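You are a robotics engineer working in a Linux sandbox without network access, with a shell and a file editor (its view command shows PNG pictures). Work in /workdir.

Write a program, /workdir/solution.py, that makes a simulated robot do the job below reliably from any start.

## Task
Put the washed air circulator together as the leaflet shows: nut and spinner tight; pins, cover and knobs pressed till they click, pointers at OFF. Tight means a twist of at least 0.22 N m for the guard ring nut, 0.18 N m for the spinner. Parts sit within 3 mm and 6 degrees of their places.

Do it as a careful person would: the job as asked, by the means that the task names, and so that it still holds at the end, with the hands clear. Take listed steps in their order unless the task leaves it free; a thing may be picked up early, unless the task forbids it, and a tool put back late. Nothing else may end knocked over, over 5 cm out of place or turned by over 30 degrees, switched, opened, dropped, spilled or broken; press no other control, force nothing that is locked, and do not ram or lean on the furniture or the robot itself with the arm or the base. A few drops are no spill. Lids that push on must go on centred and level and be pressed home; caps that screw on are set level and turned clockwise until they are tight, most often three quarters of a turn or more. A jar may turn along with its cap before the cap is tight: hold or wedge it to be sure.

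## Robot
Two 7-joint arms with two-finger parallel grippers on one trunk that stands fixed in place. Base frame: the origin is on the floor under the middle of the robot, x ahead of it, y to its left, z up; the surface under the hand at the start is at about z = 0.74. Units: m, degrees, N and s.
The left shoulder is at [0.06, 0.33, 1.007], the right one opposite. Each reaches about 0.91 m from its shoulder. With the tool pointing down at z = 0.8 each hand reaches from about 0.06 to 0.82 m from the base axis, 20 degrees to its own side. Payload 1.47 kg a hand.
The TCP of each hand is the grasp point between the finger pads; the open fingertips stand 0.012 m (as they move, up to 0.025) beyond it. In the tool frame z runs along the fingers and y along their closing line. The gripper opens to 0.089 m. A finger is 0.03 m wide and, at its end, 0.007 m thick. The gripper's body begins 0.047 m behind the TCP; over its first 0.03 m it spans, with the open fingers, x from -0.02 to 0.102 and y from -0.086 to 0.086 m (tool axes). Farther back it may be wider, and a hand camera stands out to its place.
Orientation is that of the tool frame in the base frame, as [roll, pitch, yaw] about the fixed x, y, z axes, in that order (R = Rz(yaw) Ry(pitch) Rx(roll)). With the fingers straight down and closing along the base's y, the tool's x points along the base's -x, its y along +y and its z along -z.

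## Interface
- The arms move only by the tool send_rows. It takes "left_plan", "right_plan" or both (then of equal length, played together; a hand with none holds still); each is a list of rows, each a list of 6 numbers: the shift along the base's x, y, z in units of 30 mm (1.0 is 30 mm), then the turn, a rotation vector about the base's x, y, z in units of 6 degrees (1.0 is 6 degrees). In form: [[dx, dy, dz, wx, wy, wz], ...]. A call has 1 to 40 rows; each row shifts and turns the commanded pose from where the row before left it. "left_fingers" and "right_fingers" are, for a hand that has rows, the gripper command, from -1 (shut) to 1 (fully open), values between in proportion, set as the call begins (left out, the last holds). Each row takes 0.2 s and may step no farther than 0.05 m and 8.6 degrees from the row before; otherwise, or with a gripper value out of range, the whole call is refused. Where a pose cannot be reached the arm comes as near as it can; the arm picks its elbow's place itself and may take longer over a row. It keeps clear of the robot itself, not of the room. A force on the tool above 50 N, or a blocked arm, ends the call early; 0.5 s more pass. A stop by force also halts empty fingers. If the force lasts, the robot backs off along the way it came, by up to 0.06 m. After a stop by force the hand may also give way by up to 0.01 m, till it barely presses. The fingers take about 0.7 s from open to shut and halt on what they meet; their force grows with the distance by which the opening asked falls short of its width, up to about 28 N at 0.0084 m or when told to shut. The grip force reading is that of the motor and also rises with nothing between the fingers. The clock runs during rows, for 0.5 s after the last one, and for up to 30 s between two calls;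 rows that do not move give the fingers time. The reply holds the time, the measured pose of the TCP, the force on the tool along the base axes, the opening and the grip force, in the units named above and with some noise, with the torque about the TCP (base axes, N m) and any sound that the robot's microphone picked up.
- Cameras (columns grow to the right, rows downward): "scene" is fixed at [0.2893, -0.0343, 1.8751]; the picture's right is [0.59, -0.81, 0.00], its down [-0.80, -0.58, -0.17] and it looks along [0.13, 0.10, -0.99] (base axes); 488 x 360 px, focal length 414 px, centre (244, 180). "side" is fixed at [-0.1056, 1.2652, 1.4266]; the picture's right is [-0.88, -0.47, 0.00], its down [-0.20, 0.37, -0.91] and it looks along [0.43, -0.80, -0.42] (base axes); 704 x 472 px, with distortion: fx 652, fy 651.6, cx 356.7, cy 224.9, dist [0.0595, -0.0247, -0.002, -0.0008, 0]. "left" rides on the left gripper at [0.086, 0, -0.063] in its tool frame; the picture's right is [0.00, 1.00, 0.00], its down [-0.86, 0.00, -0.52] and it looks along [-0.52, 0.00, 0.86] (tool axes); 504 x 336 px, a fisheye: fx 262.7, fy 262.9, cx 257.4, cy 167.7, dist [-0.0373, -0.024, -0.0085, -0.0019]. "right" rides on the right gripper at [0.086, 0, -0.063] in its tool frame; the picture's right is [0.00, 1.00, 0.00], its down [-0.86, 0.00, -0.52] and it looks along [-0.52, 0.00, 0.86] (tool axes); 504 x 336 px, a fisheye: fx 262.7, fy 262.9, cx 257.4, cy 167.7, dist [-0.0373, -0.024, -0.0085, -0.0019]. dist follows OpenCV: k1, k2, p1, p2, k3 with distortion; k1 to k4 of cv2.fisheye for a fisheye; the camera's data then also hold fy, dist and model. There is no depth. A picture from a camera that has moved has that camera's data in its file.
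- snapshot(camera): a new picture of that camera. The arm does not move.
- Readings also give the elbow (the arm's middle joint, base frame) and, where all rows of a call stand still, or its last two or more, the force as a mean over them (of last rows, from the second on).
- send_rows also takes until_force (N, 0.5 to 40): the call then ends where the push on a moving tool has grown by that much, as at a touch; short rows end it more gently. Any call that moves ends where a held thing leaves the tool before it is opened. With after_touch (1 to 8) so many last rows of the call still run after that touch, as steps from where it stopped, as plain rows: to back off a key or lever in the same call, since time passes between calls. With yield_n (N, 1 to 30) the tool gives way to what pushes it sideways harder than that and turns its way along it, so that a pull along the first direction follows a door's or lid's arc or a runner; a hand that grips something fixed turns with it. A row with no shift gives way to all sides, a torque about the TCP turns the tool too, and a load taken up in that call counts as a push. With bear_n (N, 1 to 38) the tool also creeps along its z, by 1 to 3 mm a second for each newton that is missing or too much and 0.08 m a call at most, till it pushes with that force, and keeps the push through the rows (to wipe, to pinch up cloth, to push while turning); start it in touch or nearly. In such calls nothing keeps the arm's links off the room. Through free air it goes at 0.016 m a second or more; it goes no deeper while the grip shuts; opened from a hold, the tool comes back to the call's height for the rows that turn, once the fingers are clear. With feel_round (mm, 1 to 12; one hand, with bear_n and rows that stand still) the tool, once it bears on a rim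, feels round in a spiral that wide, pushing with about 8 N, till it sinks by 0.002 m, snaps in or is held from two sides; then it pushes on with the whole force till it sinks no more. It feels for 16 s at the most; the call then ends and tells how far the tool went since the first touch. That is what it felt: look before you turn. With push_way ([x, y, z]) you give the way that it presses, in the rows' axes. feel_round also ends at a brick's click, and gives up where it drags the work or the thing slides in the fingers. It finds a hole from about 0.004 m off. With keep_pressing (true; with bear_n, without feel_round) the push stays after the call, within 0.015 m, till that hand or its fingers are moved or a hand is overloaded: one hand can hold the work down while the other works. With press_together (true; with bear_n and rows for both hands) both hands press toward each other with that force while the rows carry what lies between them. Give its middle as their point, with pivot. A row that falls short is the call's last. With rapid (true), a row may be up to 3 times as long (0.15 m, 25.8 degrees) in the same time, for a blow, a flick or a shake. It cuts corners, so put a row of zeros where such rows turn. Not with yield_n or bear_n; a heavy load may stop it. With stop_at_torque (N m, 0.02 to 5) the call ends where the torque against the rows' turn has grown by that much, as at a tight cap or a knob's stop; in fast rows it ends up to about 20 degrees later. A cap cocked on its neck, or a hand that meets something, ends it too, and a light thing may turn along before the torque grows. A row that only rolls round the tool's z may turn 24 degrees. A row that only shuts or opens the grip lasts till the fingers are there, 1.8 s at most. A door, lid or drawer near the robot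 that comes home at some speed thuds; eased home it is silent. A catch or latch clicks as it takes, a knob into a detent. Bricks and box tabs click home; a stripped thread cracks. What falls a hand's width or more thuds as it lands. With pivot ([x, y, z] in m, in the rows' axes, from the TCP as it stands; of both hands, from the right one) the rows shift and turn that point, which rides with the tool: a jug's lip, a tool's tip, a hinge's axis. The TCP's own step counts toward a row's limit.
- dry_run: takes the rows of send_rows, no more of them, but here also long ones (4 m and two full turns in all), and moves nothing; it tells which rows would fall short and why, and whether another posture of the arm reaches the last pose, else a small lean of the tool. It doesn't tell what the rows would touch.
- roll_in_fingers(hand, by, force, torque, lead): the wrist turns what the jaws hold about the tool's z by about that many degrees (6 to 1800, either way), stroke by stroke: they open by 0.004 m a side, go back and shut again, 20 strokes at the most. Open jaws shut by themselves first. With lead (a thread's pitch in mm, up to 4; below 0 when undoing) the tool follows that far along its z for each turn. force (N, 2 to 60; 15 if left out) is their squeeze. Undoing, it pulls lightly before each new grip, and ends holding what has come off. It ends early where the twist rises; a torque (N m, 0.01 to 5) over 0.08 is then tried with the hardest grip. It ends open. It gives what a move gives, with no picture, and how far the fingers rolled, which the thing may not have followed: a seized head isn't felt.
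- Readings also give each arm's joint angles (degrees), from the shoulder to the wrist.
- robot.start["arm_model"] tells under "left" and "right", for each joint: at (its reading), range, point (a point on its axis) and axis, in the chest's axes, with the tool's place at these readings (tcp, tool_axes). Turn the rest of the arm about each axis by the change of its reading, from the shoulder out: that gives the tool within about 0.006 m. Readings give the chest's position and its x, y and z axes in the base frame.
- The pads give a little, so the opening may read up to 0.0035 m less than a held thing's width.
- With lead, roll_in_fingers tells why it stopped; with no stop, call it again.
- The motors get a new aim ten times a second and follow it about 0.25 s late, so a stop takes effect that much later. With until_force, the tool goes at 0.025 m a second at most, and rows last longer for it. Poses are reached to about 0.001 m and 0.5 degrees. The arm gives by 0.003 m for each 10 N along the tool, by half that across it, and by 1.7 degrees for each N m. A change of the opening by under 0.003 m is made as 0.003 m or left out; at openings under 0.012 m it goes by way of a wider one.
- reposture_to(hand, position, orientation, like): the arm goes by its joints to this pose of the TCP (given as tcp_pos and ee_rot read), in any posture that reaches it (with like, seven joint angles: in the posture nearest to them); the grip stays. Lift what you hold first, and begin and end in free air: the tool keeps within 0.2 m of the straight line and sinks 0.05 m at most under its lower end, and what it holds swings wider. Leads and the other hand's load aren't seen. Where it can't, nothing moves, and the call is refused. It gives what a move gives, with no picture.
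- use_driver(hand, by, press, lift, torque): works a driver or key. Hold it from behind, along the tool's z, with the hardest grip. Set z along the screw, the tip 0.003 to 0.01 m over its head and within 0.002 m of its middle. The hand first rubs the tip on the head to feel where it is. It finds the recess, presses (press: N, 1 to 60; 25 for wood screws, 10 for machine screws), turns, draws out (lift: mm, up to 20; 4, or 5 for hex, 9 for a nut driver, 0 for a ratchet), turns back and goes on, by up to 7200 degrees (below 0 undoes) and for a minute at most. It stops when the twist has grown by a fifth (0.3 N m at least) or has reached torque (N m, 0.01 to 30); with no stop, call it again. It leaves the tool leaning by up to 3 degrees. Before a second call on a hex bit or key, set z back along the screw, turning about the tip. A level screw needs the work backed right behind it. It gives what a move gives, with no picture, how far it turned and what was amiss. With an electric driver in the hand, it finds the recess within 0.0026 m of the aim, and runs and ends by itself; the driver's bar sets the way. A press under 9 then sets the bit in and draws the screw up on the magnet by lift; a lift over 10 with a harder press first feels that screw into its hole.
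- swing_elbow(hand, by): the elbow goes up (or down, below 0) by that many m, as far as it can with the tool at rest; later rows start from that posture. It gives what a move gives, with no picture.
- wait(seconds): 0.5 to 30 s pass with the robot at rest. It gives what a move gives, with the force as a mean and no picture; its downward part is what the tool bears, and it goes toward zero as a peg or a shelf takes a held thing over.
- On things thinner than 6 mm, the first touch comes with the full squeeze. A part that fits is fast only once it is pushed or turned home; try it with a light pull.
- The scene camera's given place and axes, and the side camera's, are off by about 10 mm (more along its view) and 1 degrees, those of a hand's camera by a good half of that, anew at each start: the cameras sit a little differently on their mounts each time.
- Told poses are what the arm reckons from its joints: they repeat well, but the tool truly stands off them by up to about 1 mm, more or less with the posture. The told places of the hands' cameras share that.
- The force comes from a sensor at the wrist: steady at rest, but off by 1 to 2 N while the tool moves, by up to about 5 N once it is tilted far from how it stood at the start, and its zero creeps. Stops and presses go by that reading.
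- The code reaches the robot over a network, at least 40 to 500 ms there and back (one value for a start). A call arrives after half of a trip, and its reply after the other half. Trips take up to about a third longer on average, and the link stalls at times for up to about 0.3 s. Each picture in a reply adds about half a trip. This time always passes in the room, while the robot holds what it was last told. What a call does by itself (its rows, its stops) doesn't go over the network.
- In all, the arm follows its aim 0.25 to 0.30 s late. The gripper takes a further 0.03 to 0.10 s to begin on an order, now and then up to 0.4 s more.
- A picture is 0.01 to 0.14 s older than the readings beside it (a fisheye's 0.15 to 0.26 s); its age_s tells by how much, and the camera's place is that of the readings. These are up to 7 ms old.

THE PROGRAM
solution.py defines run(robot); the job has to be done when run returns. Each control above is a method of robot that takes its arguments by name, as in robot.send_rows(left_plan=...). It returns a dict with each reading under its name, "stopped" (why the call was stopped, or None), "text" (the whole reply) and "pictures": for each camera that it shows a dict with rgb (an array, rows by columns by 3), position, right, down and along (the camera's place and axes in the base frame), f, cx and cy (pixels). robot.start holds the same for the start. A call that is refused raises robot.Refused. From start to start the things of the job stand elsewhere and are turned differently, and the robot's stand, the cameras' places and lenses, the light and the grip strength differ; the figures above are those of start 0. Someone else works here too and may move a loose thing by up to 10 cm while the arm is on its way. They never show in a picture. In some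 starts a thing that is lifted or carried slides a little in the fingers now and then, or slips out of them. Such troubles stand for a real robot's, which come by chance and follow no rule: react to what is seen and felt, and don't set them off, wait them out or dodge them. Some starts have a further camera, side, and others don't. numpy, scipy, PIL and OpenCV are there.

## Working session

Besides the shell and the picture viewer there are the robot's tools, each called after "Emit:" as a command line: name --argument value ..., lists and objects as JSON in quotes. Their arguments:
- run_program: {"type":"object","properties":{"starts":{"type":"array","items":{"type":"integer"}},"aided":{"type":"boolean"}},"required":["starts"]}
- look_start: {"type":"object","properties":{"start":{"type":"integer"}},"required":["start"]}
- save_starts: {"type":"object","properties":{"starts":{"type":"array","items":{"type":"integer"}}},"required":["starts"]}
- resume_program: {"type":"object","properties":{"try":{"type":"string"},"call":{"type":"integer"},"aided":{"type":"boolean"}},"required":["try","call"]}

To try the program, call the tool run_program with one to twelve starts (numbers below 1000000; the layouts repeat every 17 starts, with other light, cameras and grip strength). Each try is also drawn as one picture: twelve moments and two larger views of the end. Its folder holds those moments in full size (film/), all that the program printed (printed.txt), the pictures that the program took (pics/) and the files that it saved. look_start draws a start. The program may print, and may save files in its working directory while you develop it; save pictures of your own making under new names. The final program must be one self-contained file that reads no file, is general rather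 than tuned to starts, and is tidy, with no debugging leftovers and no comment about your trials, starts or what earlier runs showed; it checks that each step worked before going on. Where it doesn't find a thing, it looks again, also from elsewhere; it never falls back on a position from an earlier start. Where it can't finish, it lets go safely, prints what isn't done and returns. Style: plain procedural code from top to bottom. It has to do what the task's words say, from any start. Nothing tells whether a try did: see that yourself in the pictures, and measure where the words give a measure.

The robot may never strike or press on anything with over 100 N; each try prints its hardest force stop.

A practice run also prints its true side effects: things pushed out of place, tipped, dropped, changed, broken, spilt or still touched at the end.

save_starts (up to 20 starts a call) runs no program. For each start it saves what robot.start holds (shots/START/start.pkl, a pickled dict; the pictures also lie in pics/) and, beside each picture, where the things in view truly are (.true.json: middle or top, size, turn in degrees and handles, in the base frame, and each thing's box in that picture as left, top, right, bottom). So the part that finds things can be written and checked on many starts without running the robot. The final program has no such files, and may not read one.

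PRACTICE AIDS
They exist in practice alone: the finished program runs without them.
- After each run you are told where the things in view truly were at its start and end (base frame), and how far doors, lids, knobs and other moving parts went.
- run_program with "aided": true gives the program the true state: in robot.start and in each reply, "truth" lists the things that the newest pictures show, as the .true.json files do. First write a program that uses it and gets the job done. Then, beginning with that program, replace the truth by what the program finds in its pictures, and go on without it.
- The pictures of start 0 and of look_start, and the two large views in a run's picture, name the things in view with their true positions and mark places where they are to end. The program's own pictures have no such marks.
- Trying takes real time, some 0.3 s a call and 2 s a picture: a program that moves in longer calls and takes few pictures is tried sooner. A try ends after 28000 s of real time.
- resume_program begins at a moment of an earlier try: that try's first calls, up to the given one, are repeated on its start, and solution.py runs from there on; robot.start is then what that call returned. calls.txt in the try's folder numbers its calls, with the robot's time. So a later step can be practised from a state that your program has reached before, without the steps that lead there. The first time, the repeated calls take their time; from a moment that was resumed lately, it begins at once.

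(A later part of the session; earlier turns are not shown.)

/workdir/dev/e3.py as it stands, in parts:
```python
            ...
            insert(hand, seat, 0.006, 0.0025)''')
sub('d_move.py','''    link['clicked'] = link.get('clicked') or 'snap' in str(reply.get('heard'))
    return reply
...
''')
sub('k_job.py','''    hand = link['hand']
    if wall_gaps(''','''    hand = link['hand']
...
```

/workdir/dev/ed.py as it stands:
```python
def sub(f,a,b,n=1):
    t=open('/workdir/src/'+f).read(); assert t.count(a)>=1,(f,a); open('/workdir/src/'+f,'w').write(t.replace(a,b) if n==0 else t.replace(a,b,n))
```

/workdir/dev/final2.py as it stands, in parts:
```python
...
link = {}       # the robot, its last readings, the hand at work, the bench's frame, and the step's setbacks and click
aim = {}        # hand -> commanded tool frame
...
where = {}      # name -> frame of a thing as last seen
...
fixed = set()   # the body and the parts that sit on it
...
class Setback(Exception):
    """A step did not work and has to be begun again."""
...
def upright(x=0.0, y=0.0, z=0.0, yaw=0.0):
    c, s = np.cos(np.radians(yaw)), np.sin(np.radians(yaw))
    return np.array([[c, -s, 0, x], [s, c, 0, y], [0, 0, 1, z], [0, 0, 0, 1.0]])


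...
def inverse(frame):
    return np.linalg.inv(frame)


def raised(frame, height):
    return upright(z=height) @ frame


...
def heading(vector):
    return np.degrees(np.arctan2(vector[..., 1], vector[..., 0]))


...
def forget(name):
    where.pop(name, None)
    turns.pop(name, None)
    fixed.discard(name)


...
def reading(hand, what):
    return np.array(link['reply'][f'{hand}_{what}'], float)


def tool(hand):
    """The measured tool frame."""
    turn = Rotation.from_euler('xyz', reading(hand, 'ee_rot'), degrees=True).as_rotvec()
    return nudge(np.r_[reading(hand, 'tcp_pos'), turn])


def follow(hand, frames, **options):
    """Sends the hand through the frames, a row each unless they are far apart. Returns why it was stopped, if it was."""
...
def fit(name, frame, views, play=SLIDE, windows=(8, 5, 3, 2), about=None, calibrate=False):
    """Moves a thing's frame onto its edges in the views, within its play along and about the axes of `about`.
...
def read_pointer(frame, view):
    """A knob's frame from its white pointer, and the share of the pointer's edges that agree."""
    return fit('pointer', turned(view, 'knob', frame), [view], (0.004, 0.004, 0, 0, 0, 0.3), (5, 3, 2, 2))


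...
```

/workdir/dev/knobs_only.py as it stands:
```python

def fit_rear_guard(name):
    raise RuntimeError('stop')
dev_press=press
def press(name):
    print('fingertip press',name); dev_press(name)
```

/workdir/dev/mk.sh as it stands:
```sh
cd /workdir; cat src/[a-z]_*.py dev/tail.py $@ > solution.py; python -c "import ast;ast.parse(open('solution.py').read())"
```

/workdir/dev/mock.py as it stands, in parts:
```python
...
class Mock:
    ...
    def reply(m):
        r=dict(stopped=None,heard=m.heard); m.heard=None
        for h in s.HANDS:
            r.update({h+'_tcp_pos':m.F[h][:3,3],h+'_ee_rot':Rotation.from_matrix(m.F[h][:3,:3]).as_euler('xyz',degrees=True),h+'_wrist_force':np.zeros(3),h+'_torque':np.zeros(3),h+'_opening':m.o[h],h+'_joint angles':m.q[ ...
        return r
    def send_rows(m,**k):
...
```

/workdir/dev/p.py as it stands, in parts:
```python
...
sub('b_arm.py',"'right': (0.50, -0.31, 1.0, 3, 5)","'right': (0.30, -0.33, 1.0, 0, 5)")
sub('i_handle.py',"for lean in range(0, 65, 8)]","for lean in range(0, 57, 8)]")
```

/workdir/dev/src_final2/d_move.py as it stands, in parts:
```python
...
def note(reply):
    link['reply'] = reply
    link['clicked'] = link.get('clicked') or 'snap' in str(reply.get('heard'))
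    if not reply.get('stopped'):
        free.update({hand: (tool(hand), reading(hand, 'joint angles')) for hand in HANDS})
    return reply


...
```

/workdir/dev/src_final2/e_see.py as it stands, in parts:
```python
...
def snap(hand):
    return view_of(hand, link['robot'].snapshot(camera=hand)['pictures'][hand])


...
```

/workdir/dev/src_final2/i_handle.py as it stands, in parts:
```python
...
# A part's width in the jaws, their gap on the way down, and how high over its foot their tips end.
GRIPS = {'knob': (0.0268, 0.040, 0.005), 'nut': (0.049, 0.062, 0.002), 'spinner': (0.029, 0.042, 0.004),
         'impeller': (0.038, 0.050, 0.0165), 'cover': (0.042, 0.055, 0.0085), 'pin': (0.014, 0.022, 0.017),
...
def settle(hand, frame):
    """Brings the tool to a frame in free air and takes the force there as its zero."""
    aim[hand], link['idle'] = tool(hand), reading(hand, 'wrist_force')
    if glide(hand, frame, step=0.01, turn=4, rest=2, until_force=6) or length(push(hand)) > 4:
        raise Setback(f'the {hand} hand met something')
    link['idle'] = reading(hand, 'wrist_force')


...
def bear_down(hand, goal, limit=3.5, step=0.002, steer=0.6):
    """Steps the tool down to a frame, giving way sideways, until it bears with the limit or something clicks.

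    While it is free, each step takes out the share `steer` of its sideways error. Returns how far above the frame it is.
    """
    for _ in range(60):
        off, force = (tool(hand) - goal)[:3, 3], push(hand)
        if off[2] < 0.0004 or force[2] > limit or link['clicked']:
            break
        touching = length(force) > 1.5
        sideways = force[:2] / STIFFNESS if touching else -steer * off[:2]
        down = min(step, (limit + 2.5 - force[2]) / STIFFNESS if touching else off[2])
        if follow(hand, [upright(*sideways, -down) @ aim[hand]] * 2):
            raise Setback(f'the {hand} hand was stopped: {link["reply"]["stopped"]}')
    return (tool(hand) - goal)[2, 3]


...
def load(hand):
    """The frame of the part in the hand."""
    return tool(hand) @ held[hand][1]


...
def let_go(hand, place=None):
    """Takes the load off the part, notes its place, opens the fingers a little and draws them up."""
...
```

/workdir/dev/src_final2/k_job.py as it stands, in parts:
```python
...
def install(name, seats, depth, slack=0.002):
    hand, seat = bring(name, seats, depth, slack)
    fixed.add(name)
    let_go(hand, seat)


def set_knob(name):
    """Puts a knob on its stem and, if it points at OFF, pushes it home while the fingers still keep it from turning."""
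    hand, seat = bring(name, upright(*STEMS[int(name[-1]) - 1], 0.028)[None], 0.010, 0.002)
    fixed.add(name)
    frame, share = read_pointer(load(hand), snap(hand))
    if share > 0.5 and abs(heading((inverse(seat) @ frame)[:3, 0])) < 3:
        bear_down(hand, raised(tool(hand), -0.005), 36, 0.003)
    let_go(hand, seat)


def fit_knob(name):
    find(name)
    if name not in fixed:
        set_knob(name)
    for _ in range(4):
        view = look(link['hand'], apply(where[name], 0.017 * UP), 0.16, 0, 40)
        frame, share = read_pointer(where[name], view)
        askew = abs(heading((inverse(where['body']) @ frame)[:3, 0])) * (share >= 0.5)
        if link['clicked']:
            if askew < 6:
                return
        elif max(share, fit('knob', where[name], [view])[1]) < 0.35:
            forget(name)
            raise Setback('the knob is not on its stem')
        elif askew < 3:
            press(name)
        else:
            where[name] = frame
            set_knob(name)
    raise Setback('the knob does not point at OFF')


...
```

```bash
cd /workdir && ls runs | tail -14; sed -n 112,130p runs/063_start710/calls.txt | cut -c1-260; cat runs/063_start710/printed.txt; sh dev/mk.sh dev/knobs_only.py
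```

```text
062_start256
062_start624
063_start700
063_start701
063_start702
063_start703
063_start704
063_start705
063_start706
063_start707
063_start708
063_start709
063_start710
063_start711
112 176.4 s send_rows
113 177.5 s send_rows
114 178.7 s send_rows
115 179.8 s send_rows
116 180.9 s send_rows
117 182.1 s send_rows
118 182.3 s snapshot
119 183.6 s send_rows
120 184.7 s send_rows
121 185.9 s send_rows
122 187.0 s send_rows
123 188.1 s send_rows
124 189.3 s send_rows
125 190.5 s send_rows
126 192.8 s send_rows
127 194.8 s send_rows
128 197.2 s reposture_to
129 199.8 s send_rows
130 201.5 s send_rows
Setback: the left hand was stopped: stopped in row 2 (left hand): the force on the tool passed its limit at 50 N (the readings are from after the stop); the commanded pose is now the measured one
The air circulator is put together.
```

Emit:
run_program --starts '[710]'

```text
start 710: the program ran to its end; ended at 297 s after 202 calls; force stops 0; side effects: none; picture: runs/064_start710/film.png
truly, at the start (base frame, m): fan body middle [0.645, 0.14, 0.82], turned -90.0 degrees; rear guard middle [0.677, 0.487, 0.764], turned -90.0 degrees; fan impeller middle [0.569, 0.341, 0.757], turned -90.0 degrees; front guard middle [0.683, -0.203, 0.771], turned -90.0 degrees; guard ring nut middle [0.745, -0.03, 0.751], turned -90.0 degrees; spinner middle [0.491, 0.101, 0.749], turned 114.0 degrees; centre cover middle [0.598, -0.03, 0.753], turned -90.0 degrees; locking pin middle [0.52, -0.165, 0.76], turned -90.0 degrees; locking pin middle [0.545, -0.205, 0.751], turned -174.0 degrees; locking pin middle [0.548, -0.269, 0.751], turned 165.0 degrees; control knob middle [0.546, -0.055, 0.752], turned -4.0 degrees; control knob middle [0.527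, -0.095, 0.752], turned -90.0 degrees; guard tray middle [0.64, -0.145, 0.75], turned -90.0 degrees
truly, at the end (base frame, m): fan body middle [0.645, 0.14, 0.82], turned -90.0 degrees; rear guard middle [0.677, 0.487, 0.764], turned -90.0 degrees; fan impeller middle [0.569, 0.341, 0.757], turned -90.0 degrees; front guard middle [0.683, -0.203, 0.771], turned -90.0 degrees; guard ring nut middle [0.745, -0.03, 0.751], turned -90.0 degrees; spinner middle [0.491, 0.101, 0.749], turned 114.0 degrees; centre cover middle [0.598, -0.03, 0.753], turned -90.0 degrees; locking pin middle [0.52, -0.165, 0.76], turned -90.0 degrees; locking pin middle [0.545, -0.203, 0.751], turned 100.0 degrees; locking pin middle [0.549, -0.267, 0.751], turned 80.0 degrees; control knob middle [0.565, 0.095, 0.775], turned -90.0 degrees; control knob middle [0.565, 0.185, 0.775], turned -89.0 degrees; guard tray middle [0.64, -0.145, 0.75], turned -90.0 degrees; blade tray middle [0.64, 0.425, 0.746], turned -90.0 degrees; fan leaflet middle [0.917, -0.011, 0.873], turned -90.0 degrees
RuntimeError('stop')
```

```bash
cd /workdir && cp dev/final2.py solution.py; grep -n "" runs/064_start710/log.txt | awk -F: '$1>0' | grep -n "fit_knob" ; awk '/fit_knob knob 1/,/fit_rear_guard/' runs/064_start710/log.txt | grep -v "^.*fit pointer moved" | cut -c1-210 | awk '/> insert/,/> let_go/' | head -70
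```

```text
60:60:  90.8 #62  > fit_knob knob 1
150:150: 194.3 #132  > fit_knob knob 2
 145.1 #92    > insert left 0.01 0.002
 147.0 #93     . send l 5  (0.5273 -0.0937 0.8933 s-74 l-0) F [0.1, -0.2, -0.2] Tz 0.0 o 0.0258 q3 0 q7 -32 q5 0 q6 65 ey 0.188  
 149.4 #94     . repo l 0  (0.5646 0.1828 0.8941 s-75 l0) F [0.0, 0.0, 0.1] Tz 0.0 o 0.0258 q3 -1 q7 -59 q5 0 q6 54 ey 0.293  
 151.7 #95     . send l 4  (0.5636 0.1853 0.8200 s-75 l0) F [-0.2, 0.3, 0.1] Tz 0.01 o 0.0258 q3 -1 q7 -59 q5 1 q6 44 ey 0.285  
 151.7 #95     > regard left
 151.7 #96       in hand [-0.7 -0.2 29.9] 
 153.6 #97     . send l 3 {'until_force': 6} (0.5640 0.1850 0.8112 s-75 l-0) F [0.0, 0.02, 0.04] Tz 0.01 o 0.0258 q3 -1 q7 -59 q5 1 q6 43 ey 0.284  
 154.8 #98     . send l 2  (0.5643 0.1850 0.8124 s-75 l0) F [-0.2, 0.1, -0.2] Tz 0.0 o 0.0258 q3 -1 q7 -59 q5 1 q6 43 ey 0.284  
 155.9 #99     . send l 2  (0.5643 0.1850 0.8123 s-75 l-0) F [-0.18, 0.12, -0.14] Tz 0.0 o 0.0258 q3 -1 q7 -59 q5 1 q6 43 ey 0.284  
 157.1 #100     . send l 2  (0.5643 0.1842 0.8098 s-75 l0) F [0.1, -0.3, 0.1] Tz 0.0 o 0.0258 q3 -1 q7 -59 q5 0 q6 42 ey 0.284  
 158.2 #101     . send l 2  (0.5643 0.1845 0.8074 s-75 l0) F [-0.3, 0.0, 0.6] Tz 0.01 o 0.0258 q3 -1 q7 -59 q5 0 q6 42 ey 0.283  
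 159.3 #102     . send l 2  (0.5645 0.1847 0.8070 s-75 l-0) F [-0.4, 0.7, 3.3] Tz 0.0 o 0.0258 q3 -1 q7 -59 q5 0 q6 42 ey 0.283  
 160.5 #103     . send l 2  (0.5645 0.1849 0.8069 s-75 l-0) F [-1.4, 1.3, 5.7] Tz 0.01 o 0.0258 q3 -1 q7 -59 q5 0 q6 42 ey 0.283  
 160.5 #103     > regard left
 160.5 #104       in hand [-0.7 -0.2 29.9] 
 162.0 #105     . send l 2  (0.5635 0.1847 0.8076 s-75 l-0) F [0.0, 0.3, 0.3] Tz 0.0 o 0.0258 q3 -1 q7 -59 q5 0 q6 42 ey 0.284  
 163.1 #106     . send l 2  (0.5655 0.1852 0.8076 s-75 l-0) F [-0.4, 0.0, 0.2] Tz 0.0 o 0.0258 q3 -1 q7 -59 q5 0 q6 42 ey 0.284  
 164.3 #107     . send l 2  (0.5656 0.1851 0.8071 s-75 l0) F [-1.4, 0.2, 2.8] Tz 0.01 o 0.0258 q3 -1 q7 -59 q5 0 q6 42 ey 0.284  
 165.4 #108     . send l 2  (0.5656 0.1851 0.8071 s-75 l0) F [-1.4, 0.7, 5.3] Tz 0.0 o 0.0258 q3 -1 q7 -59 q5 0 q6 42 ey 0.284  
 166.6 #109     . send l 2  (0.5647 0.1849 0.8082 s-75 l-0) F [-0.1, 0.0, -0.2] Tz 0.0 o 0.0258 q3 -1 q7 -59 q5 0 q6 42 ey 0.284  
 167.7 #110     . send l 2  (0.5644 0.1858 0.8082 s-75 l0) F [0.2, 0.1, 0.0] Tz 0.0 o 0.0258 q3 -1 q7 -59 q5 0 q6 42 ey 0.284  
 168.9 #111     . send l 2  (0.5645 0.1857 0.8055 s-75 l-0) F [0.3, -0.1, -0.3] Tz 0.01 o 0.0258 q3 -1 q7 -59 q5 0 q6 42 ey 0.284  
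 170.0 #112     . send l 2  (0.5642 0.1856 0.8032 s-75 l0) F [1.5, 0.7, -0.4] Tz 0.0 o 0.0258 q3 -1 q7 -59 q5 0 q6 41 ey 0.283  
 171.1 #113     . send l 2  (0.5643 0.1854 0.8005 s-75 l0) F [0.5, 0.2, 0.3] Tz 0.0 o 0.0258 q3 -1 q7 -59 q5 0 q6 41 ey 0.283  
 172.3 #114     . send l 2  (0.5645 0.1856 0.7983 s-75 l0) F [0.1, 0.2, -0.2] Tz 0.0 o 0.0258 q3 -1 q7 -59 q5 0 q6 41 ey 0.283  
 173.4 #115     . send l 2  (0.5647 0.1857 0.7979 s-75 l0) F [-0.4, 0.1, 2.6] Tz 0.0 o 0.0258 q3 -1 q7 -59 q5 0 q6 41 ey 0.283  
 174.6 #116     . send l 2  (0.5649 0.1858 0.7978 s-75 l0) F [-1.3, -0.4, 5.2] Tz 0.0 o 0.0258 q3 -1 q7 -59 q5 1 q6 41 ey 0.283  
 176.0 #118   . send l 2  (0.5649 0.1858 0.7978 s-75 l-0) F [-3.8, 1.9, 10.9] Tz 0.01 o 0.0258 q3 -1 q7 -59 q5 0 q6 41 ey 0.283  
 177.2 #119   . send l 2  (0.5648 0.1859 0.7978 s-75 l0) F [-3.0, 0.5, 14.7] Tz 0.01 o 0.0258 q3 -1 q7 -59 q5 0 q6 40 ey 0.283  
 178.3 #120   . send l 2  (0.5647 0.1859 0.7977 s-75 l0) F [-4.2, 1.7, 19.6] Tz 0.0 o 0.0258 q3 -1 q7 -59 q5 0 q6 40 ey 0.283  
 179.4 #121   . send l 2  (0.5646 0.1859 0.7976 s-75 l0) F [-2.7, 1.6, 23.3] Tz 0.0 o 0.0258 q3 -1 q7 -59 q5 0 q6 39 ey 0.283  
 180.6 #122   . send l 2  (0.5646 0.1857 0.7968 s-75 l1) F [-4.2, 1.1, 27.7] Tz 0.01 o 0.0258 q3 -1 q7 -59 q5 1 q6 39 ey 0.284  
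 181.7 #123   . send l 2  (0.5643 0.1858 0.7928 s-75 l1) F [1.6, 0.4, 22.7] Tz 0.18 o 0.0258 q3 -1 q7 -59 q5 1 q6 38 ey 0.283  {'heard': 'snap'}
 181.7 #123   > let_go left
 250.9 #165    > insert left 0.01 0.002
 252.3 #166     . send l 3  (0.5453 -0.0540 0.8340 s-18 l0) F [0.0, 0.0, 0.0] Tz 0.0 o 0.0258 q3 1 q7 21 q5 -1 q6 55 ey 0.198  
 255.2 #167     . repo l 0  (0.5633 0.0950 0.8333 s-105 l0) F [0.1, 0.1, 0.0] Tz 0.01 o 0.0258 q3 0 q7 -80 q5 0 q6 48 ey 0.257  
 256.3 #168     . send l 2  (0.5636 0.0947 0.8205 s-105 l0) F [0.0, 0.1, -0.1] Tz 0.01 o 0.0258 q3 0 q7 -80 q5 0 q6 47 ey 0.255  
 256.3 #168     > regard left
 256.3 #169       in hand [-0.8 -0.9 29.8] 
 258.2 #170     . send l 3 {'until_force': 6} (0.5634 0.0949 0.8105 s-105 l0) F [-0.3, -0.22, -0.02] Tz 0.01 o 0.0258 q3 0 q7 -80 q5 0 q6 45 ey 0.253  
 259.4 #171     . send l 2  (0.5635 0.0947 0.8116 s-105 l0) F [-0.3, -0.2, 0.0] Tz 0.01 o 0.0258 q3 0 q7 -80 q5 0 q6 46 ey 0.254  
 260.5 #172     . send l 2  (0.5635 0.0947 0.8115 s-105 l0) F [-0.37, -0.17, 0.07] Tz 0.01 o 0.0258 q3 0 q7 -80 q5 0 q6 46 ey 0.254  
 261.6 #173     . send l 2  (0.5638 0.0946 0.8082 s-105 l0) F [0.0, -0.1, 0.1] Tz 0.01 o 0.0258 q3 0 q7 -80 q5 0 q6 45 ey 0.253  
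 262.8 #174     . send l 2  (0.5638 0.0947 0.8072 s-105 l0) F [0.8, 0.1, 1.4] Tz 0.01 o 0.0258 q3 0 q7 -80 q5 0 q6 45 ey 0.253  
 263.9 #175     . send l 2  (0.5648 0.0950 0.8063 s-105 l0) F [0.8, 1.3, 4.0] Tz 0.01 o 0.0258 q3 0 q7 -80 q5 0 q6 45 ey 0.253  
 263.9 #175     > regard left
 263.9 #176       in hand [-0.8 -0.9 29.8] 
 263.9 #176     > caught left
 265.6 #177      . send l 3  (0.5656 0.0950 0.8067 s-105 l0) F [-2.13, 1.74, 0.8] Tz 0.01 o 0.0258 q3 0 q7 -80 q5 0 q6 45 ey 0.253  
 267.8 #178      . send l 3  (0.5631 0.0956 0.8076 s-105 l0) F [0.58, 0.6, 1.11] Tz 0.01 o 0.0258 q3 0 q7 -80 q5 -0 q6 44 ey 0.254  
 269.1 #179      . send l 3  (0.5644 0.0951 0.8064 s-105 l0) F [0.2, 0.61, 1.06] Tz 0.0 o 0.0258 q3 0 q7 -80 q5 -0 q6 45 ey 0.253  
 270.2 #180     . send l 2  (0.5645 0.0950 0.8064 s-105 l0) F [0.2, 0.5, 0.7] Tz 0.0 o 0.0258 q3 0 q7 -80 q5 -0 q6 45 ey 0.253  
 271.4 #181     . send l 2  (0.5647 0.0949 0.8066 s-105 l0) F [0.0, 0.1, 0.5] Tz 0.01 o 0.0258 q3 0 q7 -80 q5 0 q6 45 ey 0.253  
 272.5 #182     . send l 2  (0.5648 0.0956 0.8043 s-105 l0) F [2.7, 0.0, 0.4] Tz 0.02 o 0.0258 q3 0 q7 -80 q5 0 q6 45 ey 0.253  
 273.6 #183     . send l 2  (0.5654 0.0957 0.8016 s-105 l0) F [0.1, -0.2, 0.0] Tz 0.0 o 0.0258 q3 0 q7 -80 q5 0 q6 45 ey 0.253  
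 274.8 #184     . send l 2  (0.5648 0.0956 0.7990 s-105 l0) F [1.1, 0.4, -0.2] Tz 0.01 o 0.0258 q3 0 q7 -80 q5 0 q6 44 ey 0.252  
 275.9 #185     . send l 2  (0.5649 0.0956 0.7974 s-105 l0) F [0.1, 0.4, 2.3] Tz 0.01 o 0.0258 q3 0 q7 -80 q5 0 q6 44 ey 0.252  
 277.1 #186     . send l 2  (0.5651 0.0955 0.7973 s-105 l0) F [-0.7, 0.5, 4.4] Tz 0.01 o 0.0258 q3 0 q7 -80 q5 0 q6 44 ey 0.252  
 278.5 #188   . send l 2  (0.5652 0.0955 0.7973 s-105 l0) F [-3.8, 2.1, 9.8] Tz 0.01 o 0.0258 q3 0 q7 -80 q5 0 q6 44 ey 0.252  
 279.6 #189   . send l 2  (0.5651 0.0956 0.7973 s-105 l1) F [-1.0, 0.9, 12.5] Tz 0.01 o 0.0258 q3 1 q7 -80 q5 0 q6 43 ey 0.253  
 280.8 #190   . send l 2  (0.5651 0.0957 0.7972 s-105 l1) F [-3.6, 2.3, 17.6] Tz 0.01 o 0.0258 q3 1 q7 -80 q5 0 q6 43 ey 0.252  
 281.9 #191   . send l 2  (0.5650 0.0958 0.7971 s-105 l1) F [-2.6, 0.8, 20.9] Tz 0.01 o 0.0258 q3 1 q7 -80 q5 0 q6 43 ey 0.253  
 283.1 #192   . send l 2  (0.5651 0.0959 0.7970 s-105 l1) F [-5.3, 2.3, 26.2] Tz 0.0 o 0.0258 q3 1 q7 -80 q5 0 q6 43 ey 0.253  
 284.2 #193   . send l 2  (0.5647 0.0960 0.7916 s-105 l1) F [1.4, -0.6, 19.4] Tz 0.01 o 0.0258 q3 1 q7 -80 q5 0 q6 42 ey 0.253  {'heard': 'snap'}
 284.2 #193   > let_go left
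```

```bash
cd /workdir && for d in runs/062_* runs/064_*; do echo -n "$d: "; awk '/> let_go/{f=1} /> fit_knob|> fit_rear|> bring/{f=0} f&&/fit pointer/{for(i=1;i<=NF;i++) if($i=="share") printf "%s ", $(i+1)} END{print ""}' $d/log.txt; done; for d in runs/062_* runs/064_*; do grep -B1 "snap'" $d/log.txt | grep -v "^--" | sed -E 's/.*\(([0-9.]+) ([0-9.-]+) ([0-9.]+) .* F \[([^]]*)\].*/\3 [\4]/' | paste - - ; done
```

```text
runs/062_start204: 1.00 1.00 
runs/062_start207: 1.00 1.00 
runs/062_start208: 1.00 1.00 
runs/062_start220: 1.00 1.00 
runs/062_start227: 1.00 1.00 
runs/062_start241: 1.00 1.00 
runs/062_start248: 1.00 1.00 
runs/062_start252: 1.00 1.00 
runs/062_start256: 1.00 1.00 1.00 
runs/062_start624: 0.98 1.00 
runs/064_start710: 1.00 1.00 
0.7990 [-2.0, -3.7, 16.3]	0.7980 [-2.0, -2.6, 18.2]
0.7995 [-2.1, -2.5, 22.0]	0.7982 [-2.0, -3.2, 25.1]
0.8017 [-0.6, -1.6, 16.4]	0.8007 [-2.0, -2.8, 19.0]
0.8008 [-2.5, -2.4, 23.0]	0.8000 [-2.0, -1.9, 24.9]
0.8012 [-2.8, -3.7, 23.4]	0.8003 [-1.4, -2.4, 24.9]
0.8010 [-3.1, 1.2, 20.5]	0.7997 [-2.2, 2.1, 23.0]
0.8015 [-1.1, -1.5, 21.5]	0.8007 [-1.4, -2.1, 22.8]
0.7975 [-2.1, 1.6, 20.4]	0.7964 [-1.2, 1.2, 22.5]
0.7972 [-4.9, 0.7, 24.1]	0.7959 [-2.9, 1.2, 25.1]
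0.7974 [-1.6, 1.4, 24.6]	0.7927 [0.5, -0.1, 21.9]
0.8001 [-2.8, 1.8, 21.5]	0.7992 [-2.4, 0.9, 24.0]
0.7997 [-2.3, -1.9, 33.0]	0.7953 [0.2, 0.1, 28.4]
0.7980 [-3.6, 2.2, 20.7]	0.7972 [-4.2, 1.3, 24.4]
0.7980 [-3.0, 0.8, 22.3]	0.7966 [-3.6, 2.9, 26.2]
0.8003 [-2.3, -2.1, 19.5]	0.7993 [0.2, -0.1, 20.7]
0.7990 [-2.0, -0.9, 29.1]	0.7935 [2.1, 1.2, 24.8]
0.7971 [-3.2, 1.1, 27.4]	0.7915 [0.4, 1.0, 22.0]
0.8087 [-0.7, 0.1, 26.2]	0.8078 [-1.8, 0.6, 28.3]
0.8000 [-2.6, 1.0, 22.4]	0.7988 [-3.0, 1.2, 25.1]
0.7975 [-3.0, -2.6, 16.8]	0.7966 [-2.9, -2.1, 19.0]
0.7968 [-4.2, 1.1, 27.7]	0.7928 [1.6, 0.4, 22.7]
0.7970 [-5.3, 2.3, 26.2]	0.7916 [1.4, -0.6, 19.4]
```

```bash
cd /workdir/dev && python - <<'EOF'
from ed import sub
sub('i_handle.py', '''    """Brings the tool to a frame in free air and takes the force there as its zero."""
    aim[hand], link['idle'] = tool(hand), reading(hand, 'wrist_force')
''', '''    """Brings the tool to a frame in free air, from where force and clicks count anew."""
    aim[hand], link['idle'], link['clicked'] = tool(hand), reading(hand, 'wrist_force'), False
''')
sub('i_handle.py', '''        if follow(hand, [upright(*sideways, -down) @ aim[hand]] * 2):
            raise''', '''        if follow(hand, [upright(*sideways, -down) @ aim[hand]] * 2) and not link['clicked']:
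            raise''')
sub('k_job.py', '''    fixed.add(name)
    frame, share = read_pointer(load(hand), snap(hand))
    if share > 0.5 and abs(heading((inverse(seat) @ frame)[:3, 0])) < 3:
        bear_down(hand, raised(tool(hand), -0.005), 36, 0.003)
    let_go(hand, seat)
''', '''    frame, share = read_pointer(load(hand), snap(hand))
    if share > 0.5 and abs(heading((inverse(seat) @ frame)[:3, 0])) < 3:
        bear_down(hand, raised(tool(hand), -0.005), 36, 0.003)
    fixed.add(name)
    let_go(hand, seat)
''')
sub('k_job.py', '''        if link['clicked']:
            if askew < 6:
                return
        elif max(share, fit('knob', where[name], [view])[1]) < 0.35:
            forget(name)
            raise Setback('the knob is not on its stem')
        elif askew < 3:
''', '''        if max(share, fit('knob', where[name], [view])[1]) < 0.35:
            forget(name)
            raise Setback('the knob is not on its stem')
        if link['clicked']:
            if askew < 6:
                return
        elif askew < 3:
''')
EOF
cd /workdir; diff <(cat src/[a-z]_*.py) dev/final2.py; cat src/b_arm.py src/c_room.py src/e_see.py | head -260
```

```text
946,947c946,947
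<     """Brings the tool to a frame in free air, from where force and clicks count anew."""
<     aim[hand], link['idle'], link['clicked'] = tool(hand), reading(hand, 'wrist_force'), False
---
>     """Brings the tool to a frame in free air and takes the force there as its zero."""
>     aim[hand], link['idle'] = tool(hand), reading(hand, 'wrist_force')
969c969
<         if follow(hand, [upright(*sideways, -down) @ aim[hand]] * 2) and not link['clicked']:
---
>         if follow(hand, [upright(*sideways, -down) @ aim[hand]] * 2):
1487a1488
>     fixed.add(name)
1491d1491
<     fixed.add(name)
1503,1505d1502
<         if max(share, fit('knob', where[name], [view])[1]) < 0.35:
<             forget(name)
<             raise Setback('the knob is not on its stem')
1508a1506,1508
>         elif max(share, fit('knob', where[name], [view])[1]) < 0.35:
>             forget(name)
>             raise Setback('the knob is not on its stem')
# ---------------------------------------------------------------- the arms

UPPER_ARM, FOREARM, WRIST_OFFSET, HAND_LENGTH = 0.2977, 0.3511, 0.076, 0.247
UPPER_ARM_BEND, FOREARM_BEND = 10.15, 12.75
STRETCH = 0.636
PARKED = {'left': (0.38, 0.50, 1.0, 25, 5), 'right': (0.23, -0.33, 1.0, 0, 5)}
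CAMERA = np.array([[0, -0.8559, -0.5172, 0.0862], [1, 0, 0, 0], [0, -0.5172, 0.8559, -0.063], [0, 0, 0, 1]])


def other(hand):
    return HANDS[hand == 'left']


def shoulder(hand):
    start = link['robot'].start
    return np.add(start['chest position'], start['arm_model'][hand]['point'][0])


def bearing(hand, point):
    return heading(np.asarray(point)[..., :3] - shoulder(hand))


def posture(hand, frames):
    """The wrist's distance from the shoulder and the joint angles that reach tool frames with the elbow up."""
    rolls = np.arange(-180, 180, 3.0)
    along = frames[..., None, :3, 2]
    out = apply(frames, toward(rolls)) - frames[..., None, :3, 3]
    wrist = frames[..., None, :3, 3] - HAND_LENGTH * along - WRIST_OFFSET * out - shoulder(hand)
    span, ahead, hinge = length(wrist), toward(heading(wrist)), np.cross(out, along)
    rise, level = np.arcsin(wrist[..., 2] / span), np.cross(UP, ahead)
    lower, upper = (np.arccos(np.clip((span ** 2 + a ** 2 - b ** 2) / (2 * span * a), -1, 1))
                    for a, b in ((FOREARM, UPPER_ARM), (UPPER_ARM, FOREARM)))
    slope = rise - lower - np.radians(FOREARM_BEND)
    forearm = np.cos(slope)[..., None] * ahead + np.sin(slope)[..., None] * UP
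    twist = np.degrees(np.arctan2(dot(np.cross(level, hinge), forearm), dot(level, hinge)))
    pitch = 90 - np.degrees(rise + upper) - UPPER_ARM_BEND
    sign = -SIDE[hand]
    joints = [sign * heading(wrist), pitch, 0 * span, 90 - np.degrees(slope) - pitch, sign * twist,
              np.degrees(np.arctan2(dot(out, -forearm), -dot(along, forearm))) % 360 - 180, -sign * (rolls + 0 * span)]
    best = np.argmin(abs(dot(hinge, forearm)) * 400 + abs(twist), -1)[..., None]
    span, *joints = (np.take_along_axis(values, best, -1)[..., 0] for values in [span] + joints)
    return span, np.stack(joints, -1)


def reckon(hand, joints):
    """The tool frames that rows of joint angles give."""
    start = link['robot'].start
    model, frames = start['arm_model'][hand], upright(*start['chest position'])
    for at, point, axis, angles in zip(model['at'], model['point'], model['axis'], joints.T):
        turn = np.array([nudge(np.r_[point, np.radians(angle - at) * np.array(axis)]) for angle in angles])
        frames = frames @ turn @ inverse(upright(*point))
    return frames @ np.vstack([np.c_[np.transpose(model['tool_axes']), model['tcp']], [0, 0, 0, 1]])


def wall_gaps(hand, joints):
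    """How much nearer the elbow, and the forearm with its bow, may come to the wall on the right."""
    swing, pitch, twist, _, roll = np.radians(np.moveaxis(joints[..., :5], -1, 0))
    points = UPPER_ARM * toward(UPPER_ARM_BEND) + np.multiply.outer([0, FOREARM / 2], toward(joints[..., 3] - FOREARM_BEND))
    out = points[..., 0] * np.sin(pitch) + points[..., 1] * np.cos(twist) * np.cos(pitch)
    aside = out * np.sin(swing) + points[..., 1] * np.sin(twist) * np.cos(swing)
    limits = np.array([0.497 + 0 * roll, 0.515 + 0.04 * np.minimum(np.sin(roll), 0)])
    return shoulder(hand)[1] - SIDE[hand] * aside - link['bench'][1, 3] + limits


def lock(hand, frames, joints):
    """How wildly the wrist rolls at a small move, as it does when it is nearly straight and the tool points out of the arm's plane."""
    skew = dot(frames[..., :3, 2], toward(90 - SIDE[hand] * joints[..., 0]))
    return np.degrees(abs(skew)) / (7 + (joints[..., 5] + 6) ** 2 / 50)


def strain(hand, frames):
    """How awkward tool frames are for the arm; from 1 on they are out of bounds."""
    span, joints = posture(hand, frames)
    return np.max([(span - 0.56) / (STRETCH - 0.56), (0.30 - span) / 0.10, *(1 - wall_gaps(hand, joints) / 0.016),
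                   abs(joints[..., 4]) / 60, (abs(joints[..., 6]) - 70) / 72, lock(hand, frames, joints),
                   (0.26 - length(frames[..., :2, 3] - PARKED[other(hand)][:2])) / 0.02, 0 * span], 0)


def within_reach(hand, poses):
    """The poses, shifted toward the shoulder if they are too far, and away from it if the elbow would meet the wall."""
    poses = np.array(poses, float)
    for _ in range(5):
        span, joints = posture(hand, tool_frame(poses))
        shift = np.clip(-4 * wall_gaps(hand, joints)[0], 0, 0.04) * (joints[..., 0] > 0) - np.maximum(span - STRETCH, 0)
        poses[..., :3] += shift[..., None] * toward(bearing(hand, poses))
    return poses


def fingertip(opening):
    """How far the fingertips stand beyond the TCP."""
    return np.sqrt(0.055 ** 2 - (opening / 2 - 0.009) ** 2) - 0.0297


def finger_points(opening, step):
    """Points on the outside of both fingers, in the tool frame."""
    across = np.linspace(-0.015, 0.015, round(0.03 / step) + 1)
    points = [(x, y, 0) for x in across for y in (0, 0.0035)]
    for back in np.arange(0, min(10 * step, 0.046), step):
        points += [(x, 0.007 + 0.41 * back, -back) for x in across] + [(x, 0, -back) for x in (-0.015, 0.015)]
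    points = np.add(points, [0, opening / 2, fingertip(opening)])
    return np.vstack([points, points * [1, -1, 1]])


def hand_points(opening, step):
    """Points on the fingers and, with some room to spare, on the gripper, its camera and the wrist."""
    across = np.linspace(-1, 1, 9) * (0.063 + 0.3 * opening)
    points = [(x, y, -0.043) for x in (-0.023, 0.023) for y in across]
    points += [(x, y, z) for x in (-0.023, 0.023) for y in across[[0, 2, 6, 8]] for z in (-0.06, -0.078)]
    points += [(x, y, z) for x, z in ((0.045, -0.07), (0.07, -0.06), (0.106, -0.045), (0.117, -0.085)) for y in (-0.022, 0, 0.022)]
    points += [0.053 * toward(a) - back * UP for a in range(0, 360, 45) for back in (0.095, 0.14, 0.19, 0.24, 0.29)]
    return np.vstack([finger_points(opening, step), points])


# ---------------------------------------------------------------- what is in the way

def block(radius, top, bottom=0.0, middle=AXIS, hollow=-1.0, sizes=(0, 0)):
    """An upright cylinder or tube; with sizes, its round corners are drawn apart into a box."""
    return radius, top, bottom, middle, hollow, sizes


BULK = {
    'knob': [block(0.0135, 0.017)], 'nut': [block(0.025, 0.014)], 'spinner': [block(0.015, 0.018)],
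    'cover': [block(0.021, 0.018)], 'socket': [block(0.011, 0.016)],
    'pin': [block(0.007, 0.027, 0.013), block(0.003, 0.013)],
    'impeller': [block(0.019, 0.026), block(0.04, 0.013), block(0.076, 0.024, hollow=0.04)],
    'rear guard': [block(0.06, 0.004), block(0.076, 0.014, hollow=0.06), block(0.09, 0.041, hollow=0.078),
                   block(0.005, 0.041, 0.03, (0.105, 0), sizes=(0.012, 0.025))] + [block(0.01, 0.041, 0.03, lug) for lug in LUGS],
    'front guard': [block(0.09, 0.012), block(0.083, 0.024), block(0.074, 0.033), block(0.06, 0.040), block(0.021, 0.054)]
    + [block(0.01, 0.009, middle=lug) for lug in LUGS],
    'body': [block(0.03, 0.026, middle=(-0.025, 0), sizes=(0.085, 0.055)), block(0.04, 0.1), block(0.016, 0.118), block(0.005, 0.161),
             block(0.005, 0.09, sizes=(0.015, 0.055))],
    'tray': [block(0.015, 0.012, hollow=0.011, sizes=(0.14, 0.15)), block(0.015, 0, -0.01, sizes=(0.14, 0.15))],
}


def clearance(points, skip=(), from_above=False):
    """Distance of points from the table, the things on it, the leaflet and the wall.

    From above, the room under the assembly's overhang does not count as free.
    """
    local = apply(inverse(link['bench']), points)
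    gaps = [0.82 * (0.135 - local[..., 0]) + 0.57 * local[..., 2], local[..., 1] + 0.60, local[..., 2] + 0.004]
    for name in set(where) - set(skip):
        local = apply(inverse(where[name]), points)
        for radius, top, bottom, middle, hollow, sizes in BULK[kind(name)]:
            out = length(np.maximum(abs(local[..., :2] - middle) - sizes, 0))
            under = bottom - local[..., 2] - (from_above and name in fixed)
            gaps.append(np.max([out - radius, hollow - out, local[..., 2] - top, under], 0))
        gaps = [np.min(gaps, 0)]
    return np.min(gaps, 0)


def outline(name):
    """Points round a part, in its own frame."""
    return np.vstack([np.r_[middle, height] + radius * toward(np.arange(0, 360, 30.0))
                      for radius, top, bottom, middle, _, _ in BULK[kind(name)] for height in (bottom, top)])


def room(hand, frames, opening=None):
    """The least clearance of the hand and its load in each of the tool frames."""
    points, skip = hand_points(opening or float(reading(hand, 'opening')), 0.015), ()
    if hand in held:
        name, grip = held[hand]
        points, skip = np.vstack([points, apply(grip, outline(name))]), (name,)
    return clearance(apply(frames, points), skip, True).min(-1)


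def floor(point):
    """The height of the body's base, the tray or the table under a point."""
    for name, frame in where.items():
        radius, _, _, middle, _, sizes = BULK[kind(name)][0]
        if kind(name) in FLOORS and length(np.maximum(abs(apply(inverse(frame), point)[:2] - middle) - sizes, 0)) < radius:
            return FLOORS[kind(name)]
    return TABLE


# ---------------------------------------------------------------- cameras

def view_of(hand, picture):
    turn = Rotation.from_matrix(np.stack([picture['right'], picture['down'], picture['along']], 1))
    rgb = picture['rgb'].astype(np.float32)
    lit = rgb[rgb.min(-1) > 40]
    rgb /= np.median(lit / lit.mean(-1, keepdims=True), 0)
    told = nudge(np.r_[picture['position'], turn.as_rotvec()])
    return dict(picture, rgb=rgb, hand=hand, told=told, tool=told @ inverse(CAMERA), opening=float(reading(hand, 'opening')))


def snap(hand):
    return view_of(hand, link['robot'].snapshot(camera=hand)['pictures'][hand])


def look(hand, point, distance, turn=0, lean=25):
    """A picture of a point from about that distance, turn from the arm's bearing and lean; after a setback, from another side."""
    options, turn = [], turn + (0, 20, -20)[link['setbacks'] % 3]
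    for share in (1, 0.6, 0.2):
        for extra in (0, 0.03, 0.06, 0.1):
            for more in (0, -8, 8, -16, 16, -26, 26, -36, 36, -50):
                frame = tool_frame([0, 0, 0, bearing(hand, point) + share * turn, np.clip(lean + more, -25, 66)])
                options.append(upright(*(point - apply(frame @ CAMERA, (distance + extra) * UP))) @ frame)
    options = np.array(options)
    travel(hand, options[np.argmin(np.maximum(strain(hand, options), 0.85) + 10 * (room(hand, options, WIDE) < 0.02))])
    if reading(hand, 'opening') < WIDE - 0.005:
        fingers(hand, WIDE)
    return snap(hand)


def eye(view):
    return view['told'] @ nudge(mount[view['hand']])


def project(view, points):
    """Fisheye pixels of points that are given in the camera's frame."""
    radius = length(points[..., :2]) + 1e-12
    angle = np.minimum(np.arctan2(radius, points[..., 2]), 1.25)
    bent = angle * np.polyval(np.r_[view['dist'][::-1], 1], angle ** 2)
    return points[..., :2] * (bent / radius)[..., None] * [view['f'], view['fy']] + [view['cx'], view['cy']]


def in_sight(view, points):
    """Which points lie in the picture and not behind the gripper."""
    pixels = project(view, apply(inverse(eye(view)), points))
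    seen = (pixels > 5).all(-1) & (pixels < np.array(view['rgb'].shape[1::-1]) - 6).all(-1)
    seen &= length(pixels - [view['cx'], view['cy']]) < 0.92 * view['f']
    origin = (inverse(view['tool']) @ eye(view))[:3, 3]
    rays = apply(inverse(view['tool']), points) - origin + 1e-9
    tip, half = fingertip(view['opening']), view['opening'] / 2
    boxes = [((-0.016, half - 0.0008, -0.1), (0.016, half + 0.008, tip + 0.001)),
             ((-0.016, half, -0.1), (0.016, half + 0.016, tip - 0.006)),
             ((-0.018, half - 0.006, -0.1), (0.018, half + 0.03, tip - 0.034)),
             ((-0.03, 0, -0.1), (0.03, 0.08, -0.04))]
    for box in boxes:
        for mirror in ([1, 1, 1], [1, -1, 1]):
            ends = (np.multiply(box, mirror) - origin) / rays[..., None, :]
            seen &= ends.min(-2).max(-1) > np.minimum(ends.max(-2).min(-1), 1)
    return seen


def sample(view, pixels):
    pixels = pixels.astype(np.float32)
    return cv2.remap(view['rgb'], pixels[..., 0], pixels[..., 1], cv2.INTER_CUBIC)


def colours(view, points):
    return sample(view, project(view, apply(inverse(eye(view)), points)))
```

```bash
cd /workdir && cat > solution.py <<'EOF'
def run(robot):
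    s = robot.start
    print({k: v for k, v in s.items() if k.startswith('left') or k in ('heard', 'stopped')})
    r = robot.send_rows(left_plan=[[0] * 6], left_fingers=-0.2)
    print(r['left_tcp_pos'], r['left_wrist_force'], r.get('heard'))
    r = robot.send_rows(left_plan=[[0, 0, 0.2, 0, 0, 0]] * 6)
    print(r['left_tcp_pos'], r['left_wrist_force'], r.get('heard'))
EOF
```

```text
(no output)
```

Emit:
resume_program --try "063_start710" --call 126

```text
start 710: the program ran to its end; ended at 196 s after 2 calls; force stops 1, the hardest at 50 N; side effects: none; picture: runs/065_start710/film.png
truly, at the start (base frame, m): fan body middle [0.645, 0.14, 0.82], turned -90.0 degrees; rear guard middle [0.677, 0.487, 0.764], turned -90.0 degrees; fan impeller middle [0.569, 0.341, 0.757], turned -90.0 degrees; front guard middle [0.683, -0.203, 0.771], turned -90.0 degrees; guard ring nut middle [0.745, -0.03, 0.751], turned -90.0 degrees; spinner middle [0.491, 0.101, 0.749], turned 114.0 degrees; centre cover middle [0.598, -0.03, 0.753], turned -90.0 degrees; locking pin middle [0.52, -0.165, 0.76], turned -90.0 degrees; locking pin middle [0.545, -0.205, 0.751], turned -174.0 degrees; locking pin middle [0.548, -0.269, 0.751], turned 165.0 degrees; control knob middle [0.546, -0.055, 0.752], turned -4.0 degrees; control knob middle [0.527, -0.095, 0.752], turned -90.0 degrees; guard tray middle [0.64, -0.145, 0.75], turned -90.0 degrees
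truly, at the end (base frame, m): fan body middle [0.643, 0.141, 0.82], turned -90.0 degrees; rear guard middle [0.677, 0.487, 0.764], turned -90.0 degrees; fan impeller middle [0.569, 0.341, 0.757], turned -90.0 degrees; front guard middle [0.683, -0.203, 0.771], turned -90.0 degrees; guard ring nut middle [0.745, -0.03, 0.751], turned -90.0 degrees; spinner middle [0.491, 0.101, 0.749], turned 114.0 degrees; centre cover middle [0.598, -0.03, 0.753], turned -90.0 degrees; locking pin middle [0.52, -0.165, 0.76], turned -90.0 degrees; locking pin middle [0.545, -0.203, 0.751], turned 100.0 degrees; locking pin middle [0.549, -0.267, 0.751], turned 80.0 degrees; control knob middle [0.546, -0.055, 0.752], turned -4.0 degrees; control knob middle [0.563, 0.186, 0.776], turned -80.0 degrees; blade tray middle [0.64, 0.425, 0.746], turned -90.0 degrees; guard tray middle [0.64, -0.145, 0.75], turned -90.0 degrees; fan leaflet middle [0.917, -0.011, 0.873], turned -90.0 degrees
{'stopped': None, 'left_tcp_pos': [0.564, 0.1868, 0.8102], 'left_ee_rot': [-179.4, -0.7, -74.1], 'left_wrist_force': [0.1, -0.2, 0.0], 'left_torque': [0.03, 0.01, 0.0], 'left_opening': 0.0258, 'left_grip_force': 28.0, 'left_joint angles': [14.1, 21.9, 1.7, 116.3, -0.5, 40.9, -58.0], 'left_elbow': [0.2132, 0.29, 1.2588], "left joints allow a turn about the tool's z of": [150.0, -270.0], 'heard': 'pop'}
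[0.564, 0.1868, 0.8103] [-0.1, 0.0, 0.1] None
[0.5634, 0.1868, 0.8467] [0.1, 0.2, -0.2] None
```

```bash
cd /workdir && cat src/[a-z]_*.py > solution.py && wc -l solution.py
```

```text
1670 solution.py
```

```bash
cd /workdir && cat > solution.py <<'EOF'
def run(robot):
    s = robot.start
    print({k: v for k, v in s.items() if k.startswith('left') or k in ('heard', 'stopped')})
    for i in range(8):
        r = robot.send_rows(left_plan=[[0, 0, -0.0007 / 0.03, 0, 0, 0], [0] * 6])
        print(r['left_tcp_pos'], r['left_wrist_force'], r['left_torque'], r.get('heard'), r['stopped'])
        if r.get('heard') or r['stopped'] or r['left_wrist_force'][2] > 42:
            print(r['text'])
            break
EOF
```

```text
(no output)
```

Emit:
resume_program --try "063_start710" --call 125

```text
start 710: the program ran to its end; ended at 200 s after 8 calls; force stops 1, the hardest at 50 N; side effects: ac body is still touched; ac timer is still touched; picture: runs/066_start710/film.png
truly, at the start (base frame, m): fan body middle [0.645, 0.14, 0.82], turned -90.0 degrees; rear guard middle [0.677, 0.487, 0.764], turned -90.0 degrees; fan impeller middle [0.569, 0.341, 0.757], turned -90.0 degrees; front guard middle [0.683, -0.203, 0.771], turned -90.0 degrees; guard ring nut middle [0.745, -0.03, 0.751], turned -90.0 degrees; spinner middle [0.491, 0.101, 0.749], turned 114.0 degrees; centre cover middle [0.598, -0.03, 0.753], turned -90.0 degrees; locking pin middle [0.52, -0.165, 0.76], turned -90.0 degrees; locking pin middle [0.545, -0.205, 0.751], turned -174.0 degrees; locking pin middle [0.548, -0.269, 0.751], turned 165.0 degrees; control knob middle [0.546, -0.055, 0.752], turned -4.0 degrees; control knob middle [0.527, -0.095, 0.752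], turned -90.0 degrees; guard tray middle [0.64, -0.145, 0.75], turned -90.0 degrees
truly, at the end (base frame, m): fan body middle [0.645, 0.14, 0.82], turned -90.0 degrees; rear guard middle [0.677, 0.487, 0.764], turned -90.0 degrees; fan impeller middle [0.569, 0.341, 0.757], turned -90.0 degrees; front guard middle [0.683, -0.203, 0.771], turned -90.0 degrees; guard ring nut middle [0.745, -0.03, 0.751], turned -90.0 degrees; spinner middle [0.491, 0.101, 0.749], turned 114.0 degrees; centre cover middle [0.598, -0.03, 0.753], turned -90.0 degrees; locking pin middle [0.52, -0.165, 0.76], turned -90.0 degrees; locking pin middle [0.545, -0.203, 0.751], turned 100.0 degrees; locking pin middle [0.549, -0.267, 0.751], turned 80.0 degrees; control knob middle [0.546, -0.055, 0.752], turned -4.0 degrees; control knob middle [0.565, 0.185, 0.775], turned -89.0 degrees; blade tray middle [0.64, 0.425, 0.746], turned -90.0 degrees; guard tray middle [0.64, -0.145, 0.75], turned -90.0 degrees; fan leaflet middle [0.917, -0.011, 0.873], turned -90.0 degrees
{'stopped': 'stopped in row 2 (left hand): the force on the tool passed its limit at 50 N (the readings are from after the stop); the commanded pose is now the measured one', 'left_tcp_pos': [0.564, 0.1865, 0.7915], 'left_ee_rot': [-179.4, -0.7, -74.1], 'left_wrist_force': [1.2, 0.8, 0.3], 'left_torque': [-0.03, -0.01, 0.05], 'left_opening': 0.0258, 'left_grip_force': 28.0, 'left_joint angles': [14.3, 24.0, 1.6, 116.7, -0.6, 38.3, -57.9], 'left_elbow': [0.2222, 0.287, 1.2528], "left joints allow a turn about the tool's z of": [150.0, -270.0], 'heard': 'snap'}
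[0.564, 0.1865, 0.7915] [-0.1, 0.7, 2.7] [-0.02, 0.05, 0.04] None None
[0.564, 0.1865, 0.7915] [-1.2, 1.1, 4.9] [0.0, 0.08, 0.02] None None
[0.564, 0.1865, 0.7915] [-1.1, 1.0, 4.6] [0.01, 0.07, 0.0] None None
[0.564, 0.1865, 0.7915] [-2.2, 1.5, 6.6] [0.0, 0.08, 0.0] None None
[0.564, 0.1865, 0.7914] [-3.2, 1.7, 8.5] [0.02, 0.09, 0.0] None None
[0.564, 0.1865, 0.7914] [-3.4, 1.7, 8.7] [0.03, 0.07, 0.0] None None
[0.564, 0.1865, 0.7914] [-4.1, 2.1, 10.4] [0.02, 0.11, -0.01] None None
[0.564, 0.1865, 0.7914] [-5.5, 2.5, 12.5] [0.01, 0.11, 0.0] None None
```

```bash
cd /workdir && cat src/[a-z]_*.py > solution.py; sed -n 126,146p runs/063_start710/calls.txt; grep -h -o "'heard': '[^']*'" runs/0[4-6]*/log.txt | sort | uniq -c; grep -l "pop" runs/0[3-6]*/log.txt
```

```text
126 192.8 s send_rows
127 194.8 s send_rows
128 197.2 s reposture_to
129 199.8 s send_rows
130 201.5 s send_rows
131 202.6 s send_rows
132 203.8 s send_rows
133 205.8 s send_rows
134 207.0 s send_rows
135 209.4 s reposture_to
136 210.6 s send_rows
137 211.9 s send_rows
138 212.2 s snapshot
139 214.9 s reposture_to
140 216.1 s send_rows
141 218.8 s reposture_to
142 219.8 s reposture_to
143 221.0 s send_rows
144 221.2 s snapshot
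145 223.4 s reposture_to
146 225.4 s send_rows
    265 'heard': 'snap'
      1 'heard': 'thud'
```

```bash
cd /workdir/dev && python - <<'EOF'
from ed import sub
sub('d_move.py', '''    link['reply'] = reply
    link['clicked'] = link.get('clicked') or 'snap' in str(reply.get('heard'))
''', '''    link['reply'], heard = reply, str(reply.get('heard'))
    link['clicked'] = (link.get('clicked') or 'snap' in heard) and 'pop' not in heard
''')
sub('i_handle.py', "'knob': (0.0268, 0.040, 0.005)", "'knob': (0.0268, 0.040, 0.007)")
EOF
cd /workdir; sh dev/mk.sh dev/knobs_only.py
```

```text
(no output)
```

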